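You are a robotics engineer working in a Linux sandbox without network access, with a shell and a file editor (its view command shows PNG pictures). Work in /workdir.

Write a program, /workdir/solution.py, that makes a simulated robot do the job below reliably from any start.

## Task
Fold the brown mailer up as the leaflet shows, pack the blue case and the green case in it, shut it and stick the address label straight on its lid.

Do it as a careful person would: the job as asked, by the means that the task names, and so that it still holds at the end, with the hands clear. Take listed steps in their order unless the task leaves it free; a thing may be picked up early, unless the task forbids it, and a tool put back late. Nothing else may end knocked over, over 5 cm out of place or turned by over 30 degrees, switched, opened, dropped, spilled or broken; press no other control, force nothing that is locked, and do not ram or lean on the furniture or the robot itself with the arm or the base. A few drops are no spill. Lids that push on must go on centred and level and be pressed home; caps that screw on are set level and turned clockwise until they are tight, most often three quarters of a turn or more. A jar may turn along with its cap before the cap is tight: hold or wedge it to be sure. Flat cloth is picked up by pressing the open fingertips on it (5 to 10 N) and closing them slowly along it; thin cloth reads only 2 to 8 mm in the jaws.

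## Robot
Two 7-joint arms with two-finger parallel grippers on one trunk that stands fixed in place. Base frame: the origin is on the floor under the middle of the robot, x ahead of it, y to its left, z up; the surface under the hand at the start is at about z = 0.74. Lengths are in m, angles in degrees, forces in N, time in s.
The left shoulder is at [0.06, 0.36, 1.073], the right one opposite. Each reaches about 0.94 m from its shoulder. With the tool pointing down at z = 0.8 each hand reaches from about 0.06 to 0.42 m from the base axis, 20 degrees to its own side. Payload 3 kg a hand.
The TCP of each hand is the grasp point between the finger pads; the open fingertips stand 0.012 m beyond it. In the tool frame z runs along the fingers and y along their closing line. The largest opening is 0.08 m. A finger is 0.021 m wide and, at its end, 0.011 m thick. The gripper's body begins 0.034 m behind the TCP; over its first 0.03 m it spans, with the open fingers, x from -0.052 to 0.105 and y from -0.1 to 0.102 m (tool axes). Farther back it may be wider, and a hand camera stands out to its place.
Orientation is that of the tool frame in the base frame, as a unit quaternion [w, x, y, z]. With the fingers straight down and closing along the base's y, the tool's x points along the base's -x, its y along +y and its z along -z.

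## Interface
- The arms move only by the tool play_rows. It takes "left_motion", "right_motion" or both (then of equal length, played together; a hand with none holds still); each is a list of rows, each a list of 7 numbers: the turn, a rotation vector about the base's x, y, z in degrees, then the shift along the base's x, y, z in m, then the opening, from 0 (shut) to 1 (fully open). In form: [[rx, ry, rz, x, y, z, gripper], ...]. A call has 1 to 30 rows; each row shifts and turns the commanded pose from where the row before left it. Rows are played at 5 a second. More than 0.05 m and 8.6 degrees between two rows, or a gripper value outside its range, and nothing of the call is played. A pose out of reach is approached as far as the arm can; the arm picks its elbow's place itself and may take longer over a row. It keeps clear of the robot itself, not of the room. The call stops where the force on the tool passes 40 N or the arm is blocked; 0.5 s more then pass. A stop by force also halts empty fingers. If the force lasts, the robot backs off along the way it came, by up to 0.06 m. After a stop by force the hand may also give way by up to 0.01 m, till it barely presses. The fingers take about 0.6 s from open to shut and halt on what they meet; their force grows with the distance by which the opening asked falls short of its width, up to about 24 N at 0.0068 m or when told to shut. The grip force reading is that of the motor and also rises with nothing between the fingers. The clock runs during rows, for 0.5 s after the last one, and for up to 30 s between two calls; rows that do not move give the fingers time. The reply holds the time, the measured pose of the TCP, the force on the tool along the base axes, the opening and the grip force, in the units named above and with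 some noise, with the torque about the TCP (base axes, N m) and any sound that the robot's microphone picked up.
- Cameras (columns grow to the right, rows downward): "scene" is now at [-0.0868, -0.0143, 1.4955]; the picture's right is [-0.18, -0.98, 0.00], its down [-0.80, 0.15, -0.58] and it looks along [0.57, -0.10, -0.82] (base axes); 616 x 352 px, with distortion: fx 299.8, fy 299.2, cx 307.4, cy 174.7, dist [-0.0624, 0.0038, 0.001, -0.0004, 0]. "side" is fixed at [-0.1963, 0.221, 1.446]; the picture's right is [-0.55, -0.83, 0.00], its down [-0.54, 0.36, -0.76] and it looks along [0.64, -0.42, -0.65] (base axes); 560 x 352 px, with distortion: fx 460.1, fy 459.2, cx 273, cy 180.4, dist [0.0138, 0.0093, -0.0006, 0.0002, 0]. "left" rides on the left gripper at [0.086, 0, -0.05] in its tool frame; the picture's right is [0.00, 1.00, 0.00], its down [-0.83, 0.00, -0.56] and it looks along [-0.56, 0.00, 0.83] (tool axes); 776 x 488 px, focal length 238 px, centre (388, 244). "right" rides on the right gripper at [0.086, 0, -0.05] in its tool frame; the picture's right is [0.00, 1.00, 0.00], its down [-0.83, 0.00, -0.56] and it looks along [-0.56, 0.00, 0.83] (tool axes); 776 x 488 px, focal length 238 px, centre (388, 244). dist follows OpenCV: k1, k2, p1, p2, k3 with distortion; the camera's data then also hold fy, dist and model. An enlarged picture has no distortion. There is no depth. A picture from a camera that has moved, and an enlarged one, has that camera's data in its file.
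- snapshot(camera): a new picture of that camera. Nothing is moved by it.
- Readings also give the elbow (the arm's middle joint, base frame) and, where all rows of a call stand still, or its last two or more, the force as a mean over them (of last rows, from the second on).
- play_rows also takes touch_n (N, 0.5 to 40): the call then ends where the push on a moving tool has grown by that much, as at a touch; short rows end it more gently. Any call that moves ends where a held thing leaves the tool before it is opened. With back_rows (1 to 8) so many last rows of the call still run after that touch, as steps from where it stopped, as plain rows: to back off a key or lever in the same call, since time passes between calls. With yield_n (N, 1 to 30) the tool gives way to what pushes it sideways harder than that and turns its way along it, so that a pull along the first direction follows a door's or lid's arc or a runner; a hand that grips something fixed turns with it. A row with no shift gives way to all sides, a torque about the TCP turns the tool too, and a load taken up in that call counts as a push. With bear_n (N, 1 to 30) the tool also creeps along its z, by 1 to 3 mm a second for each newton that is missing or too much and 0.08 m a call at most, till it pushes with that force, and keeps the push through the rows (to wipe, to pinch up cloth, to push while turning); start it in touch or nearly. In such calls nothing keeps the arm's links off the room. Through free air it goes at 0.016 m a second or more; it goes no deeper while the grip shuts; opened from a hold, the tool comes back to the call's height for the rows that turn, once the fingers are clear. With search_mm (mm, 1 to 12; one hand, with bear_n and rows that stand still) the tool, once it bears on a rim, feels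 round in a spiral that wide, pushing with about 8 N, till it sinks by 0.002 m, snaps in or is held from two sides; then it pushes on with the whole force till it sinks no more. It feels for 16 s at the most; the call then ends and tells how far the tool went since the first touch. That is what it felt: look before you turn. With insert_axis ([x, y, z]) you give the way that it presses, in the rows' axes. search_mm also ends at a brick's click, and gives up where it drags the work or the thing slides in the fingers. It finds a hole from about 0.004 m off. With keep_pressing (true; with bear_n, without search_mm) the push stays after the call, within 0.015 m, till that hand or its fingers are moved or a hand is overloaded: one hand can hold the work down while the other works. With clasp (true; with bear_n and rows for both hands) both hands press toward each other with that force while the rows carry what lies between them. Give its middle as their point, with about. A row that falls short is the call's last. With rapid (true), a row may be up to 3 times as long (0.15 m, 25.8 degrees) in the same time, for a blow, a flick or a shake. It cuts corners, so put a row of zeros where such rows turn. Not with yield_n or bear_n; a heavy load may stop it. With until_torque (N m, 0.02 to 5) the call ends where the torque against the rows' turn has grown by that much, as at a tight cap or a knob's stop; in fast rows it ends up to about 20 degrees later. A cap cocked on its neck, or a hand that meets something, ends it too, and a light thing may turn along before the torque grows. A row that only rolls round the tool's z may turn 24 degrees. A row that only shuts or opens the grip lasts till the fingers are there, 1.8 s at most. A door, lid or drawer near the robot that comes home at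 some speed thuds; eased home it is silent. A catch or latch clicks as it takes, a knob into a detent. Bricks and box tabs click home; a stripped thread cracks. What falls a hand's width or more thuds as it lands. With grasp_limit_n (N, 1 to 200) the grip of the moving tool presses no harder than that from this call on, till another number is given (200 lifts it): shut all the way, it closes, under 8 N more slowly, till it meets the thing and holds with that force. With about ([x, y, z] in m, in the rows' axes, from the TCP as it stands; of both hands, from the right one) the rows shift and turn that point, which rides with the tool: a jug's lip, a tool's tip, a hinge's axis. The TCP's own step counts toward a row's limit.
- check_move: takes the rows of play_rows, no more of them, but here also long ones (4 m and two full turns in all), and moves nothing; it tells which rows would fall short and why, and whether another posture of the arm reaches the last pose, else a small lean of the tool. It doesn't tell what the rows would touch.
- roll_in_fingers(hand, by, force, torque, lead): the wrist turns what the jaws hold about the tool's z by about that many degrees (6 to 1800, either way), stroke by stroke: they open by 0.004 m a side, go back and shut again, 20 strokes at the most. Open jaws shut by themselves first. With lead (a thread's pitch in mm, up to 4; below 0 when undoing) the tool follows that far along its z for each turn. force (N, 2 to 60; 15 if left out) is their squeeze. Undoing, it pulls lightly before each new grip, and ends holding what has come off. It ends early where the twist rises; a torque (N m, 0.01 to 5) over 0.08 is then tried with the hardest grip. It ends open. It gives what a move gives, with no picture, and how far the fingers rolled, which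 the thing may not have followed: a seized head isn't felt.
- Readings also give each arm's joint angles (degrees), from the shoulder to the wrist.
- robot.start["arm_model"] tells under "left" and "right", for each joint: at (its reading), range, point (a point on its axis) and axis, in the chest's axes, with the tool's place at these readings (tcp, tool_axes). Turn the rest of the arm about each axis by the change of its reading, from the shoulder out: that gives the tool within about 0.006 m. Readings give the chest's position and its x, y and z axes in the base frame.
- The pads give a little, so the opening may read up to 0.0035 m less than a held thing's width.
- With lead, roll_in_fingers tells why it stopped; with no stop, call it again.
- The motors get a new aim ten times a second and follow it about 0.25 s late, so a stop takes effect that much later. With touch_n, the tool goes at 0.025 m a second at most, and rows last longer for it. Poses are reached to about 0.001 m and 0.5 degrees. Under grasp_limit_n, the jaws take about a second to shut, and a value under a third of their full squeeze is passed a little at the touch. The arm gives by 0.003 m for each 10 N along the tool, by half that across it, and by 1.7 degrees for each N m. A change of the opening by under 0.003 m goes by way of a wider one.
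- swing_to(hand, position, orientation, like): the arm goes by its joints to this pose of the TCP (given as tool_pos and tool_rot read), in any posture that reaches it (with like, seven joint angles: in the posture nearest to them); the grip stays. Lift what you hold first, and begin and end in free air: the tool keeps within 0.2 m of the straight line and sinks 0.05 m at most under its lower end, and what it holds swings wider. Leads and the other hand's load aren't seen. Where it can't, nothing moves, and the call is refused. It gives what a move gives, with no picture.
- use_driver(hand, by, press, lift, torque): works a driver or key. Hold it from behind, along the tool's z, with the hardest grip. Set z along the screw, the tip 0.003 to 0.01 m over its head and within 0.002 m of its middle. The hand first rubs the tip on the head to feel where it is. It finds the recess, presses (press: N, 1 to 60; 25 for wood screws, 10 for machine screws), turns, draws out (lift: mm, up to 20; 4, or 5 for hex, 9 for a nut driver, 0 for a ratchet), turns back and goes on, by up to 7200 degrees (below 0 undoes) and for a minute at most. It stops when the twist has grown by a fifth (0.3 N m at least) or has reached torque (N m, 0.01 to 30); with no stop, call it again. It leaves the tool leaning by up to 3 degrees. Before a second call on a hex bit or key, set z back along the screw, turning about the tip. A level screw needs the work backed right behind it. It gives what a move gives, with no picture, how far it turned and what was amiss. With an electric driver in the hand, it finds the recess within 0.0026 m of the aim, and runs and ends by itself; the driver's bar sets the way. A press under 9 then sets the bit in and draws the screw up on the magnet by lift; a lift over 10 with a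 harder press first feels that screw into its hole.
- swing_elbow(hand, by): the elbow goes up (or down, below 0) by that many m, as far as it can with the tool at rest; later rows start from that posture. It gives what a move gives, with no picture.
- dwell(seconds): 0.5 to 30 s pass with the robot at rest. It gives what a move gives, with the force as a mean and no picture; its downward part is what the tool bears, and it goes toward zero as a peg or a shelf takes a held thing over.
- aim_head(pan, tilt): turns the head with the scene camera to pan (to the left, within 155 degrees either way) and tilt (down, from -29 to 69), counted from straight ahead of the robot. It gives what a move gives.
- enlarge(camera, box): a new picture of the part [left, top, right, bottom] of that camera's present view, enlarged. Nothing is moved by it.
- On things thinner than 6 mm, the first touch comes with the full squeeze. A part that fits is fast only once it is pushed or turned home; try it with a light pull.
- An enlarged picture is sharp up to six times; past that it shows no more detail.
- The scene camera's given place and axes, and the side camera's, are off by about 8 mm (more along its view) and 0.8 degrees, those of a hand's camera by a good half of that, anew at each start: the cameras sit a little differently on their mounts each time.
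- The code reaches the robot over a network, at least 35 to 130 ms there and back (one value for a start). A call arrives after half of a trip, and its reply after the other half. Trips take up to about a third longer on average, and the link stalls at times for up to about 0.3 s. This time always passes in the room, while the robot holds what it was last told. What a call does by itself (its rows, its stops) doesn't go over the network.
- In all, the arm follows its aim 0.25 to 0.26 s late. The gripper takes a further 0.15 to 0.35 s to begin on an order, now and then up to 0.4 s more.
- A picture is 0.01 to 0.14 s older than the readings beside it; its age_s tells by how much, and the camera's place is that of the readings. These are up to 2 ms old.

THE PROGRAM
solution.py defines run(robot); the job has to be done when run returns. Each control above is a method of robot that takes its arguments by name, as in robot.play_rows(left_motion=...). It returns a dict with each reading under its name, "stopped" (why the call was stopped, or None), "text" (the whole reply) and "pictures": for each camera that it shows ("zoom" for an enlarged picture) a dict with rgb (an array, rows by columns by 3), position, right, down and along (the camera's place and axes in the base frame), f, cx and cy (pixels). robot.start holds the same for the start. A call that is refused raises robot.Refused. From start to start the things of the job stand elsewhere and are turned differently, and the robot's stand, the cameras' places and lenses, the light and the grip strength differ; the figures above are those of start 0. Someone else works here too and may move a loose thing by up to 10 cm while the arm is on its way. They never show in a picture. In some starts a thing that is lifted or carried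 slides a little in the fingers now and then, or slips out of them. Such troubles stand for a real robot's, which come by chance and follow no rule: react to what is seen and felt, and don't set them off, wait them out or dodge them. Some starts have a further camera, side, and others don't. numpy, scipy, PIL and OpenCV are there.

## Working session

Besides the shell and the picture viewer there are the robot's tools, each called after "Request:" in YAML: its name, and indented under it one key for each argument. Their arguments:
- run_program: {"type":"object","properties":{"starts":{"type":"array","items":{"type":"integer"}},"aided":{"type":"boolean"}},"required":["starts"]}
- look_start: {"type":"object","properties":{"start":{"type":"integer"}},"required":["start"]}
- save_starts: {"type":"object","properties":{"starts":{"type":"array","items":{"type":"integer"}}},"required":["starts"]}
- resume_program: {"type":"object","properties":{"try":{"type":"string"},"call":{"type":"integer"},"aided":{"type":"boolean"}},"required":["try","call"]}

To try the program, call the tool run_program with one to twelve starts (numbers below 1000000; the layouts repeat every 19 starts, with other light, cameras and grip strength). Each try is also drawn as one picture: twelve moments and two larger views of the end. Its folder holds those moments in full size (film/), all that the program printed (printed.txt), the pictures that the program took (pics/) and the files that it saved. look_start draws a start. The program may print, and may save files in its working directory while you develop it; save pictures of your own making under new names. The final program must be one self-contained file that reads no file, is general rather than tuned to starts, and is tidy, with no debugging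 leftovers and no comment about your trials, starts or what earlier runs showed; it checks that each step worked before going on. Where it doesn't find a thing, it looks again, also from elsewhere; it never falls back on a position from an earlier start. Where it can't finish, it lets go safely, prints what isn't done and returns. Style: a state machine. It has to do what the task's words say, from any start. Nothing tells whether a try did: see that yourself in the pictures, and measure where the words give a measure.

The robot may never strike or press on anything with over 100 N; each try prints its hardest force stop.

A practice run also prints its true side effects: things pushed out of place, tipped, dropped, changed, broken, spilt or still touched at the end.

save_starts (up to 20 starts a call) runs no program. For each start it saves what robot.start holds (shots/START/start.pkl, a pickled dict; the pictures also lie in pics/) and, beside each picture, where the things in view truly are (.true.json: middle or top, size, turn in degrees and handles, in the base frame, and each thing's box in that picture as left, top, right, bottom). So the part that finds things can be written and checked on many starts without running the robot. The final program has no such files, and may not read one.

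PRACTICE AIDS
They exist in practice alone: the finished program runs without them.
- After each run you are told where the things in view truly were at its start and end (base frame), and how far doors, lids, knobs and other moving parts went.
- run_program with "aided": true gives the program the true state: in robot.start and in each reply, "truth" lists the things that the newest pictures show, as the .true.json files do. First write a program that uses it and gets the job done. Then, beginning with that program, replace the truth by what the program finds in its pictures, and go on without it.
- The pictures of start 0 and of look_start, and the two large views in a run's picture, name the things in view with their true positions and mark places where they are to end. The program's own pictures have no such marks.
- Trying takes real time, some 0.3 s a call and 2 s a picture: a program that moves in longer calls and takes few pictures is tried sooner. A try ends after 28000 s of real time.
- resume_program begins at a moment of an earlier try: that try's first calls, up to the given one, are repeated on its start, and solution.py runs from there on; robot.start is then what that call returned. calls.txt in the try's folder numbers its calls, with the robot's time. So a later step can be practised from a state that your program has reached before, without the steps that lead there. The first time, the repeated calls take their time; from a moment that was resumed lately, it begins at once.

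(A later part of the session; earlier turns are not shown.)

```bash
cd /workdir; ls dev runs; wc -l dev/*.py
```

```text
dev:
core.py
dbg.py
e1.py
e10.py
e11.py
e12.py
e13.py
e14.py
e15.py
e16.py
e17.py
e18.py
e2.py
e3.py
e4.py
e5.py
e6.py
e7.py
e8.py
e9.py
fold.py
kin.py
lib.py
m.py
mk.sh
mock.py
mont.py
ortho.py
stub.py
t1.py
t2.py
t3.py
t4.py
t5.py

runs:
002_start4
003_start18
004_start18
005_start18
006_start18
007_start18
008_start18
009_start18
010_start18
011_start18
012_start8
013_start8
014_start8
015_start18
016_start8
017_start8
018_start18
019_start8
020_start8
021_start8
022_start8
023_start8
024_start8
025_start8
026_start8
027_start8
028_start8
029_start8
030_start8
031_start8
032_start4
033_start8
034_start8
  194 dev/core.py
   45 dev/dbg.py
   15 dev/e1.py
   56 dev/e10.py
   21 dev/e11.py
   23 dev/e12.py
   13 dev/e13.py
   27 dev/e14.py
   18 dev/e15.py
   10 dev/e16.py
    7 dev/e17.py
   13 dev/e18.py
   11 dev/e2.py
   22 dev/e3.py
   21 dev/e4.py
   23 dev/e5.py
   21 dev/e6.py
   48 dev/e7.py
   34 dev/e8.py
   40 dev/e9.py
  205 dev/fold.py
   47 dev/kin.py
   90 dev/lib.py
    7 dev/m.py
  175 dev/mock.py
   16 dev/mont.py
   20 dev/ortho.py
   23 dev/stub.py
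   11 dev/t1.py
   18 dev/t2.py
   17 dev/t3.py
   22 dev/t4.py
   11 dev/t5.py
 1324 total
```

```bash
cd /workdir; cat dev/core.py dev/fold.py
```

```text
from dataclasses import dataclass

import cv2
import numpy as np
from scipy.optimize import least_squares
from scipy.spatial.transform import Rotation

MM = 1e-3
UP = np.array([0.0, 0.0, 1.0])
HANDS = ("left", "right")
FULL_OPENING = 80.0
TIP = 12.0      # mm from the TCP to the fingertips
GIVE = 0.3      # mm by which the arm gives for each newton along the tool
FINGER = 11.0   # mm, thickness of a fingertip


class Trouble(Exception):
    """A step did not go as it should."""


# ---------------------------------------------------------------- geometry

def vec(*values):
    return np.array(values, float)


def unit(v):
    return np.asarray(v, float) / np.linalg.norm(v)


def cos(degrees):
    return np.cos(np.radians(degrees))


def sin(degrees):
    return np.sin(np.radians(degrees))


def wrap(degrees, period=360):
    return (degrees + period / 2) % period - period / 2


def turn(axis, degrees):
    return Rotation.from_rotvec(unit(axis) * degrees, degrees=True).as_matrix()


def turn_between(start, end):
    return Rotation.from_matrix(end @ start.T).as_rotvec(degrees=True)


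@dataclass
class Pose:
    """A hand: its TCP (m), its axes and its opening (mm)."""
    p: np.ndarray
    R: np.ndarray
    width: float

    def shifted(self, by):
        return Pose(self.p + by, self.R, self.width)

    def raised(self, mm):
        return self.shifted(UP * mm * MM)

    def backed(self, mm):
        return self.shifted(-self.R[:, 2] * mm * MM)

    def opened(self, width):
        return Pose(self.p, self.R, width)

    def turned(self, axis, degrees, about):
        R = turn(axis, degrees)
        return Pose(about + R @ (self.p - about), R @ self.R, self.width)


@dataclass
class Site:
    """Axes on the table, in mm. With side = -1, x is mirrored, so one path serves both ends of the mailer."""
    origin: np.ndarray
    yaw: float
    side: int = 1

    def facing(self, side):
        return Site(self.origin, self.yaw, side)

    def vector(self, v):
        return turn(UP, self.yaw) @ (np.asarray(v, float) * [self.side, 1, 1])

    def point(self, at):
        return self.origin + self.vector(at) * MM

    def components(self, v):
        return (turn(UP, self.yaw).T @ v) * [self.side, 1, 1]

    def local(self, p):
        return self.components(p - self.origin) / MM

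    def grip(self, at, along, camera, width, toward=None, by=0.0):
        """The pose with the fingers along `along` and the fingertips' middle at `at`.

        With `toward`, it is the point `by` mm to that side on the closing line that lies at `at`.
        """
        z = unit(self.vector(along))
        y = unit(np.cross(z, self.vector(camera)))
        p = self.point(at) - z * TIP * MM
        if toward is not None:
            p = p - y * np.sign(y @ self.vector(toward)) * by * MM
        return Pose(p, np.column_stack([np.cross(y, z), y, z]), width)


DOWN, FRONT, BACK, INWARD, OUTWARD = vec(0, 0, -1), vec(0, -1, 0), vec(0, 1, 0), vec(-1, 0, 0), vec(1, 0, 0)


def leaning(toward, degrees):
    """The fingers' direction for a hand that leans over to that side."""
    return DOWN * cos(degrees) - unit(toward) * sin(degrees)


def hand_at(side):
    return "right" if side > 0 else "left"


# ---------------------------------------------------------------- motion

class Hands:
    """Plays paths of poses and keeps track of what each hand was last told."""

    def __init__(self, robot):
        self.robot = robot
        self.reply = robot.start if "left_tool_pos" in robot.start else robot.dwell(seconds=0.5)
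        self.aim = {hand: self.measured(hand) for hand in HANDS}
        self.heard = ""

    def measured(self, hand):
        w, x, y, z = self.reply[hand + "_tool_rot"]
        return Pose(np.array(self.reply[hand + "_tool_pos"]), Rotation.from_quat([x, y, z, w]).as_matrix(),
                    self.width(hand))

    def width(self, hand):
        return float(np.clip(self.reply[hand + "_gripper_width"] / MM, 0, FULL_OPENING))

    def force(self, hand):
        return np.array(self.reply[hand + "_force"])

    def torque(self, hand):
        return np.array(self.reply[hand + "_ft_torque"])

    def take_over(self, hand):
        self.aim[hand] = self.measured(hand).opened(self.aim[hand].width)

    def rows(self, hand, path, step, swing):
        """Cuts a path into rows of at most `step` mm and `swing` degrees."""
        rows, last = [], self.aim[hand]
        for pose in path:
            spin, shift = turn_between(last.R, pose.R), pose.p - last.p
            count = max(1, int(np.ceil(max(np.linalg.norm(shift) / MM / step, np.linalg.norm(spin) / swing) - 1e-6)))
            rows += [[*spin / count, *shift / count, np.clip(pose.width / FULL_OPENING, 0, 1)]] * count
            last = pose
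        return [[float(value) for value in row] for row in rows]

    def play(self, paths, step=45, swing=8, rest=0, **options):
        """Plays one path a hand. Returns why it was stopped, or None."""
        rows = {hand: self.rows(hand, path, step, swing) for hand, path in paths.items()}
        count = max(len(own) for own in rows.values()) + rest
        for own in rows.values():
            own += [[0.0] * 6 + own[-1][6:]] * (count - len(own))
        for first in range(0, count, 30):
            part = {hand: own[first:first + 30] for hand, own in rows.items()}
            self.reply = self.robot.play_rows(**{hand + "_motion": own for hand, own in part.items()}, **options)
            self.heard += self.reply["text"]
            for hand, own in part.items():
                for row in own:
                    aim = self.aim[hand]
                    self.aim[hand] = Pose(aim.p + row[3:6], Rotation.from_rotvec(row[:3], degrees=True).as_matrix() @ aim.R,
                                          row[6] * FULL_OPENING)
            short = "out of reach" in self.reply["text"]
            if self.reply["stopped"] or short:
                for hand in HANDS:
                    self.take_over(hand)
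                return self.reply["stopped"] or "out of reach"
            if "bear_n" in options:
                for hand in rows:
                    aim = self.aim[hand]
                    crept = (self.measured(hand).p - aim.p + GIVE * MM * -self.force(hand)) @ aim.R[:, 2]
                    self.aim[hand] = aim.shifted(aim.R[:, 2] * crept)
        return None

    def move(self, hand, *path, **options):
        """Plays a path that has to run to its end."""
        stopped = self.play({hand: path}, **options)
        if stopped:
            raise Trouble(f"the {hand} hand was stopped: {stopped}")

    def bear(self, hand, newtons, rest=3, **options):
        self.move(hand, self.aim[hand], rest=rest, bear_n=newtons, **options)


# ---------------------------------------------------------------- the blank (mm; x along the base, y toward the lid)

CARD = 3.0
HINGE_Z = CARD / 2
WALL_Y = 45.6        # front and back creases
WALL = 58.0          # height of the walls
EAR_X = 80.0
SIDE_X = 83.2        # creases of the outer side walls
FLAP_X = 204.5       # ends of the side flaps
INNER_X = 76.5       # the inner walls, once rolled in
LID = 87.6
WING_X = 72.0
TUCK_Y = WALL_Y + WALL + LID
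TUCK = 50.8
MIDDLE = (0, 30, 0)  # the flat blank needs least room when it turns about this point
BITE = 22.0          # how far the fingers reach past a flap's edge
CRUISE = 250.0       # height of the fingertips on the way


@dataclass
class Flap:
    """One of the four outermost panels: where it is gripped along its crease, where it points and how long it is."""
    name: str
    crease: np.ndarray
    outward: np.ndarray
    length: float
    span: float


FRONT_WALL = Flap("front wall", vec(30, -WALL_Y, 0), FRONT, WALL, 70)
TUCK_FLAP = Flap("tuck flap", vec(0, TUCK_Y, 0), BACK, TUCK, 64)
SIDE_FLAP = Flap("side flap", vec(148, -24, 0), OUTWARD, FLAP_X - 148, 52)


class Folder:
    """The folding moves. A site's side tells at which end of the mailer, and with which hand, a move is made."""

    def __init__(self, hands):
        self.hands = hands

    def travel(self, site, pose, height=CRUISE):
        """Up, over and down to a pose."""
        hand = hand_at(site.side)
        start = self.hands.aim[hand]
        level = site.origin[2] + (height + TIP) * MM
        up = start.shifted(UP * max(0.0, level - start.p[2]))
        over = pose.shifted(UP * max(0.0, level - pose.p[2]))
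        path = [up, over, pose]
        if np.linalg.norm(turn_between(up.R, over.R)) > 100:
            path.insert(1, Pose((up.p + over.p) / 2, np.diag([-1.0, 1, -1]), pose.width))
        self.hands.move(hand, *path)

    def land(self, hand, pose):
        """Comes down to just over a pose and feels for the surface."""
        hands = self.hands
        hands.move(hand, pose.raised(3), step=4, rest=2)
        hands.bear(hand, 4, rest=5)

    def hold(self, site, at, camera):
        """Pins the blank down with two fingertips."""
        hand = hand_at(site.side)
        pose = site.grip((*at, CARD), DOWN, camera, 52)
        self.travel(site, pose.raised(18), 110)
        self.land(hand, pose)
        self.hands.bear(hand, 12, rest=2)
        self.hands.bear(hand, 24, rest=4, keep_pressing=True); note('hold', hand)

    def load_centre(self, hand, toward):
        """How far (mm) to that side of the TCP the fingertips' push acts."""
        force, tips = self.hands.force(hand), self.hands.measured(hand).R[:, 2] * TIP * MM
        moment = self.hands.torque(hand) - np.cross(tips, force)
        return moment @ np.cross(toward, UP) / max(force[2], 1.0) / MM

    def lift_flap(self, site, flap, camera, S=9, N=18):
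        """Bends a flat flap up: one fingertip pins the card, the other pad squeezes the flap's edge, and the hand rocks over."""
        hands, hand = self.hands, hand_at(site.side)
        lean = np.degrees(CARD / (flap.span + FINGER)) + 0.1
        pose = site.grip(flap.crease + flap.outward * (flap.length + 4) + UP * 0.5, leaning(flap.outward, lean), camera, flap.span + 10,
                         flap.outward, flap.span / 2 + 5)
        outward = site.vector(flap.outward)
        axis = np.cross(outward, UP)
        self.travel(site, pose.raised(18), 70)
        self.land(hand, pose); c=[self.load_centre(hand, outward)]
        hands.move(hand, hands.aim[hand].opened(flap.span + 3), bear_n=4, grasp_limit_n=S)
        hands.bear(hand, N)
        for _ in range(4):
            centre = self.load_centre(hand, outward) / (flap.span / 2 + FINGER / 2); c.append(centre*100)
            if -0.5 < centre < 0.35:
                break
            pose = hands.aim[hand]
            hands.move(hand, pose.turned(axis, 0.5 * np.sign(centre), pose.p), rest=2, bear_n=N)
        hands.move(hand, hands.aim[hand].opened(0), bear_n=N)
        pose, w = hands.aim[hand], hands.width(hand); c.append(self.load_centre(hand, outward)); f=hands.force(hand)[2]
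        pivot = hands.measured(hand).p - (outward * (w / 2 + 8) + UP * TIP) * MM
        angles = np.cumsum([0.5, 0.5, 1, 1, 1, 1, 1.5, 1.5] + [2] * 13)
        st=hands.play({hand: [pose.turned(axis, angle, pivot) for angle in angles]}, bear_n=N)
        print('LIFT S',S,'N',N,'c',np.round(c),'w %.1f F %.0f'%(w,f),(st or '')[:22],'-> w %.1f F %.0f'%(hands.width(hand),hands.force(hand)[2]),end=' '); note('',None,'now' and hand)
        pose = hands.aim[hand].opened(hands.width(hand) + 4).raised(GIVE * N + 2)
        hands.move(hand, pose, rest=1, grasp_limit_n=200)
        away = outward * MM
        hands.move(hand, pose.raised(8).shifted(6 * away), pose.raised(14).shifted(26 * away), pose.raised(40).shifted(32 * away), step=7, rest=1)

    def pinch_upright(self, site, flap, camera):
        """Stands a lifted flap up with one pad, against the other hand's hold, and pinches it."""
        hands, hand = self.hands, hand_at(site.side)
        outward = site.vector(flap.outward)
        pose = site.grip(flap.crease + flap.outward * (flap.length + 5) + UP * 2, leaning(flap.outward, 6), camera, FULL_OPENING,
                         flap.outward, FULL_OPENING / 2)
        self.travel(site, pose.raised(20), 90)
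        hands.move(hand, pose, step=4, rest=2)
        hands.move(hand, pose.opened(0), grasp_limit_n=3); note('pad', hand, 'now')
        end = site.grip(flap.crease + UP * (flap.length - BITE), DOWN, camera, 0)
        hands.move(hand, pose.opened(0).raised(18).shifted(-outward * 5 * MM), step=2.5); note('mid', hand, 'now')
        hands.move(hand, end, step=3, rest=3); note('end', hand, 'now')
        hands.move(hand, end, rest=2, grasp_limit_n=200); note('pinch', hand, 'now')

    def drop_flap(self, site, flap):
        hands, hand = self.hands, hand_at(site.side)
        pose, outward = hands.aim[hand], site.vector(flap.outward)
        hands.move(hand, *[pose.opened(width).shifted(outward * (width / 2 - 2) * MM) for width in (8, 16, 24, 32, 40, 50)], rest=1)
        hands.move(hand, hands.aim[hand].backed(40), step=15); note('loose', hand, 'now')

    def let_go(self, site):
        hand = hand_at(site.side)
        self.hands.move(hand, self.hands.aim[hand].raised(60))

    def fold_back_wall(self, site):
        """Stands the tuck up, pinches it and draws lid and wall far over the base, so that the wall springs back upright."""
        hands, hand = self.hands, hand_at(site.side)

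        def drawn(angle, radius=WALL + LID + 2.5, width=0):
            lean = np.interp(angle, [70, 155], [0, 30])
            return site.grip((0, WALL_Y + radius * cos(angle) - 24.5 * sin(lean), HINGE_Z + radius * sin(angle) + 24.5 * cos(lean)),
                             leaning(FRONT, lean), OUTWARD, width)

        self.pinch_upright(site, TUCK_FLAP, OUTWARD)
        hands.move(hand, *[drawn(a) for a in range(10, 91, 10)], step=20); note('90', hand, True)
        hands.move(hand, *[drawn(a) for a in (100, 110, 120, 130, 140, 150, 157)], step=20, rest=2); note('over', hand, True)
        hands.move(hand, *[drawn(a, WALL + LID) for a in (140, 120, 100, 86)], step=30)
        hands.move(hand, hands.aim[hand].opened(40), rest=1)
        hands.move(hand, hands.aim[hand].raised(45))

    def fold_front_wall(self, site):
        hands, hand = self.hands, hand_at(site.side)

        def pushing(y, z):
            return site.grip((28, y - 9, z), DOWN, FRONT, 0)

        def at_edge(a):
            return pushing(-WALL_Y - (WALL - 2) * cos(a) - HINGE_Z * sin(a), HINGE_Z + WALL * sin(a) - 10)

        def on_face(a):
            return pushing(-WALL_Y - 47 * cos(a) - HINGE_Z * sin(a), HINGE_Z + 47 * sin(a) - HINGE_Z * cos(a))

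        self.travel(site, pushing(-WALL_Y - WALL - 7, 30))
        hands.move(hand, pushing(-WALL_Y - WALL - 7, 3), rest=1)
        hands.move(hand, *[at_edge(a) for a in (12, 16, 20, 25, 30, 40, 50, 60, 75, 90)], step=8); note('90', hand)
        hands.move(hand, *[on_face(a) for a in (100, 115, 130, 140, 147)], step=8, rest=2); note('over', hand, True)
        hands.move(hand, *[on_face(a) for a in (125, 100, 70)], pushing(-85, 70), step=20)

    def fold_ear(self, site, end):
        """Sweeps an ear round with one finger, then squeezes it against its wall. `end` is 1 at the back, -1 at the front."""
        hands, hand = self.hands, hand_at(site.side)
        along, wall = leaning(OUTWARD, 62), WALL_Y + 6

        def finger(x, y):
            return site.grip((EAR_X + x, end * (wall + y), 32), along, UP, 46, (0, -end, 0), (46 + FINGER) / 2)

        def jaws(x, y, width):
            return site.grip((EAR_X + x, end * (wall + y), 32), along, UP, width)

        start = finger(28, 22)
        if np.linalg.norm(turn_between(hands.aim[hand].R, start.R)) > 5:
            self.travel(site, start.backed(45), 130)
        hands.move(hand, start.backed(45), start)
        hands.move(hand, *[finger(x, y) for x, y in ((28, 4), (28, -12), (25, -22), (18, -30), (8, -33), (-4, -33), (-15, -32))], step=8); note('swept', hand, True)
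        hands.move(hand, *[jaws(-15, y, width) for y, width in ((-4, 38), (-4, 28), (-4, 18), (-3, 9))], rest=4); note('squeezed', hand, True)
        hands.move(hand, *[jaws(x, y, width) for x, y, width in ((-15, -6, 26), (-13, -10, 42), (-6, -12, 52), (10, -12, 52))], step=6)
        hands.move(hand, hands.aim[hand].backed(65))

    def roll_side(self, site):
        """Raises a side flap, rolls its inner wall over the ears and squeezes the two walls together."""
        hands, hand = self.hands, hand_at(site.side)

        def finger(x, z, width=0, lean=0):
            return site.grip((x, -6, z), leaning(OUTWARD, lean), FRONT, width, INWARD, width / 2 + FINGER)

        def jaws(x, z, width):
            return site.grip((x, -6, z), DOWN, FRONT, width)

        self.travel(site, finger(FLAP_X + 10, 30), 130)
        hands.move(hand, finger(FLAP_X + 10, 2), rest=1)
        arc = [(SIDE_X + r * cos(a), HINGE_Z + r * sin(a) - low) for a, r, low in
               ((5, 121, 9), (9, 120, 9), (15, 119, 9), (25, 118, 10), (40, 117, 11), (55, 116, 12), (70, 115, 13), (85, 114, 14))]
        hands.move(hand, *[finger(x, z) for x, z in arc], step=10); note('up', hand, True)
        x, z = arc[-1]
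        hands.move(hand, *[finger(x - 1.5 * i, z, 6.5 * i, 2 * i) for i in range(1, 9)])
        hands.move(hand, *[finger(INNER_X + 44 * cos(a) + 2 * sin(a), WALL + HINGE_Z + 44 * sin(a) - 2 * cos(a), 52, 16)
                           for a in (105, 120, 135, 150, 165, 180)], step=10); note('flat', hand, True)
        hands.move(hand, *[finger(x, z, 52, lean) for x, z, lean in ((31, 50, 10), (28, 40, 5), (25, 30, 0), (24, 20, 0))], step=5); note('down', hand, True)
        hands.move(hand, *[jaws(x, 19, width) for x, width in ((65, 45), (68, 38), (72, 31), (75, 24), (78, 17), (80, 10), (80, 0))], rest=3); note('shut', hand, True)
        hands.move(hand, jaws(80, 19, 30), rest=1); note('opened', hand, True)
        hands.move(hand, jaws(80, 80, 30))
```

```bash
cd /workdir; cat dev/dbg.py dev/e18.py dev/mk.sh; cat dev/kin.py; tail -30 runs/034_start8/calls.txt; cat runs/034_start8/printed.txt | tail -40
```

```text
np.set_printoptions(precision=1,suppress=True,linewidth=220)
class D: pass
def short(n): return {'lid':'lid','tuck flap':'tuck'}.get(n[13:],''.join(w[0] for w in n[13:].split()))
def truth(cam=None):
    R=D.H.robot
    if type(R).__name__=='Mock': T=R.truth()
    else:
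        T=D.H.reply.get('truth') or []
        if cam: T=R.snapshot(camera=cam).get('truth') or []
    for t in T: D.T[t['name']+(str(round(t['centre'][1],1)) if t['name']=='case' else '')]=t
    return T
def locate(cam='scene'):
    T={t['name']:t for t in truth(cam)}; t=T.get('brown mailer') or D.T['brown mailer']; c=vec(*t['centre']); yaw=t['yaw']
    for k in('outer wall','inner wall'):
        if 'brown mailer left '+k in T and 'brown mailer right '+k in T and 'pivot' in T['brown mailer left '+k] and not t.get('exact'):
            d=vec(*T['brown mailer right '+k]['pivot'])-T['brown mailer left '+k]['pivot']; yaw=(yaw+np.degrees(np.arctan2(d[1],d[0])))/2
    D.S=Site(vec(c[0],c[1],.74),yaw); return D.S
def note(what,hand=None,look=False):
    H=D.H; S=D.S; s='%-8s t=%.0f'%(what,H.reply['clock'])
    if hand:
        m=H.measured(hand); s+=' %s p%s e%s F%s T%s w%.1f'%(hand[0],S.local(m.p),S.components(m.p-H.aim[hand].p)*1000,S.components(H.force(hand)),S.components(H.torque(hand))*100,H.width(hand))
        if what=='travel': s+=' q%s elbow%s'%(np.round(H.reply[hand+'_joint angles']).astype(int),np.round(np.array(H.reply.get(hand+'_elbow',0))*100))
    snd=[l for l in H.heard[getattr(D,'n',0):].split('\n') if 'sound' in l or 'click' in l or 'left the' in l]; D.n=len(H.heard)
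    if type(H.robot).__name__=='Mock':
        if look: H.robot.log(what)
        return
    print(s,snd or '',end='' if look else '\n')
    if look:
        if look is True and D.pics: zoom()
        T=truth(look if look in HANDS else hand if (D.cam or look=='now') and hand else None)
        if look is True and D.pics: T=T+D.Z
        print(' |',' '.join('%s=%.0f'%kv for kv in {short(t['name']):t['now'] for t in T if 'now' in t and abs(t['now'])>1}.items()),*['@%s %.0f %.0f'%(S.local(vec(*t['centre'])).round(),wrap(t['yaw']-S.yaw),t['tilt']) for t in T if t['name']=='brown mailer'][-1:])
def zoom(P=None,size=.2,cam='scene'):
    if type(D.H.robot).__name__=='Mock': return
    R=D.H.robot; c=D.cams.get(cam) or D.cams.setdefault(cam,R.snapshot(camera=cam)['pictures'][cam])
    d=(D.S.point((0,20,40)) if P is None else P)-c['position']; z=d@c['along']; u=c['f']*(d@c['right'])/z+c['cx']; v=c['f']*(d@c['down'])/z+c['cy']
    Hh,W=c['rgb'].shape[:2]; w=c['f']*size/z; h=w*Hh/W
    D.Z=R.enlarge(camera=cam,box=[int(max(0,u-w)),int(max(0,v-h)),int(min(W,u+w)),int(min(Hh,v+h))]).get('truth') or []
def run(robot):
    D.T={}; D.cams={}; D.Z=[]; D.pics=True; D.cam=False; D.H=Hands(robot); D.F=Folder(D.H); locate('scene')
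    try: main(D.H,D.F,D.S)
    except (Trouble,robot.Refused) as e:
        print('TROUBLE',e,[l[:200] for l in D.H.reply['text'].split('\n') if not l.startswith(('clock','left_','right_','chest','head'))]); note('trouble','left'); note('trouble','right',True)
def here(side=1): truth('right' if side>0 else 'left'); return locate('scene').facing(side)
def main(H,F,S):
    F.lift_flap(here(-1),SIDE_FLAP,FRONT); note('set',None,'left')
    H.move('left',H.aim['left'].raised(80).shifted(vec(0,.08,0)))
    F.lift_flap(here(),SIDE_FLAP,FRONT); note('set',None,'right')
    F.lift_flap(here(),FRONT_WALL,OUTWARD); note('set',None,'right')
    F.lift_flap(here(),TUCK_FLAP,OUTWARD); note('set',None,'right')
    F.hold(here(-1),(180,0),OUTWARD)
    F.fold_back_wall(here()); note('BACK','right',True)
    F.fold_front_wall(here()); note('FRONT','right',True)
    F.fold_ear(here(),-1); note('EAR','right',True)
    F.fold_ear(here(),1); note('EAR','right',True)
    F.let_go(S.facing(-1)); note('left',None,'left')
#!/bin/bash
cd /workdir/dev; cat core.py kin.py fold.py dbg.py "$@" > ../solution.py
python /workdir/dev/stub.py


class Arm:
    """Kinematics of one arm, used to choose postures with the elbow up and the joints off their limits."""

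    def __init__(self, model, reply):
        chest, axes = np.array(reply["chest position"]), np.array(reply["chest axes"]).T
        self.at = np.radians(model["at"])
        self.low, self.high = np.radians(model["range"]).T
        self.points = chest + np.array(model["point"]) @ axes.T
        self.axes = np.array([unit(axes @ axis) for axis in model["axis"]])
        self.tcp = chest + axes @ model["tcp"]
        self.tool = Rotation.from_matrix(axes @ np.array(model["tool_axes"]).T).as_matrix()

    def chain(self, q):
        """The joints' points and axes, the TCP and the tool's axes at these angles."""
        R, shift, points, axes = np.eye(3), np.zeros(3), [], []
        for point, axis, step in zip(self.points, self.axes, Rotation.from_rotvec(self.axes * (q - self.at)[:, None]).as_matrix()):
            points.append(R @ point + shift)
            axes.append(R @ axis)
            shift = shift + R @ (point - step @ point)
            R = R @ step
        return np.array(points), np.array(axes), R @ self.tcp + shift, R @ self.tool

    def solve(self, pose, seed):
        """Returns (cost, joint angles) of a comfortable posture near `seed`; the cost is infinite out of reach."""
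        weights = np.diag([0.15, 0.1, 0.6, 0, 0.25, 0.1, 0.15])
        easy = np.radians([0, 0, 0, 110, 0, 70, -45])
        margin = np.radians(25)

        def residuals(q):
            points, _, tcp, R = self.chain(q)
            crowded = np.maximum(0, margin - np.minimum(q - self.low, self.high - q))
            return np.r_[(tcp - pose.p) * 300, np.radians(turn_between(pose.R, R)) * 60, weights @ (q - easy), 3 * crowded]

        def slopes(q):
            points, axes, tcp, _ = self.chain(q)
            crowded = 1.0 * (self.high - q < margin) - 1.0 * (q - self.low < margin)
            return np.vstack([np.cross(axes, tcp - points).T * 300, axes.T * 60, weights, 3 * np.diag(crowded)])

        fit = least_squares(residuals, np.clip(seed, self.low + 0.02, self.high - 0.02), slopes,
                            bounds=(self.low + 0.01, self.high - 0.01), max_nfev=60, ftol=1e-4)
        return (fit.cost if np.linalg.norm(fit.fun[:6]) < 0.5 else np.inf), fit.x

    def posture(self, pose):
        seeds = (np.radians([20, 20, 0, 110, 0, 55, roll]) for roll in (-140, -45, 60))
        return min((self.solve(pose, seed) for seed in seeds), key=lambda found: found[0])
11 20.2 s snapshot
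12 21.8 s play_rows
13 24.5 s play_rows
14 24.6 s snapshot
15 25.9 s play_rows
16 26.1 s snapshot
17 26.4 s snapshot
18 28.8 s play_rows
19 30.6 s play_rows
20 32.5 s play_rows
21 34.1 s play_rows
22 35.6 s play_rows
23 36.8 s play_rows
24 42.4 s play_rows
25 47.3 s play_rows
26 47.4 s snapshot
27 49.0 s play_rows
28 51.6 s play_rows
29 51.7 s snapshot
30 51.9 s snapshot
31 52.0 s snapshot
32 55.7 s play_rows
33 57.5 s play_rows
34 59.4 s play_rows
35 61.1 s play_rows
36 62.5 s play_rows
37 63.8 s play_rows
38 64.7 s play_rows
39 64.9 s snapshot
40 65.2 s enlarge
LIFT S 9 N 18 c [33. 29. 14.] w 54.6 F 16  -> w 53.3 F 26          t=20  | liw=22 lwt=12 @[1. 0. 2.] -0 0
set      t=24  | liw=5 lwt=1 @[-2. -4.  2.] -0 0
LIFT S 9 N 18 c [44. 40. -1. -7.] w 51.3 F 16  -> w 50.1 F 27          t=47  | riw=28 rwt=6 liw=5 @[-1.  1.  2.] 0 0
set      t=52  | riw=8 liw=5 lwt=1 @[-2. -0.  2.] 0 0
TROUBLE the right hand was stopped: stopped in row 1 (right hand): the force on the tool passed its limit at 40 N (the readings are from after the stop); the commanded pose is now the measured one ["right joints allow a turn about the tool's z of: [210.0, -210.0]", 'stops so far: 1, the hardest at 40 N', 'stopped in row 1 (right hand): the force on the tool passed its limit at 40 N (the readings are from after the stop); the commanded pose is now the measured one']
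trouble  t=65 l p[-273.3  -41.1  144.9] e[0. 0. 0.] F[ 0.7 -0.4 -0.9] T[ 2.4 -1.5 -1. ] w57.2 
trouble  t=65 r p[ 29.3 -67.7  13.6] e[0. 0. 0.] F[-0.3  0.9  0.1] T[-2.4  1.5 -3. ] w72.8  | riw=8 liw=5 @[-0.  1.  2.] 0 0
```

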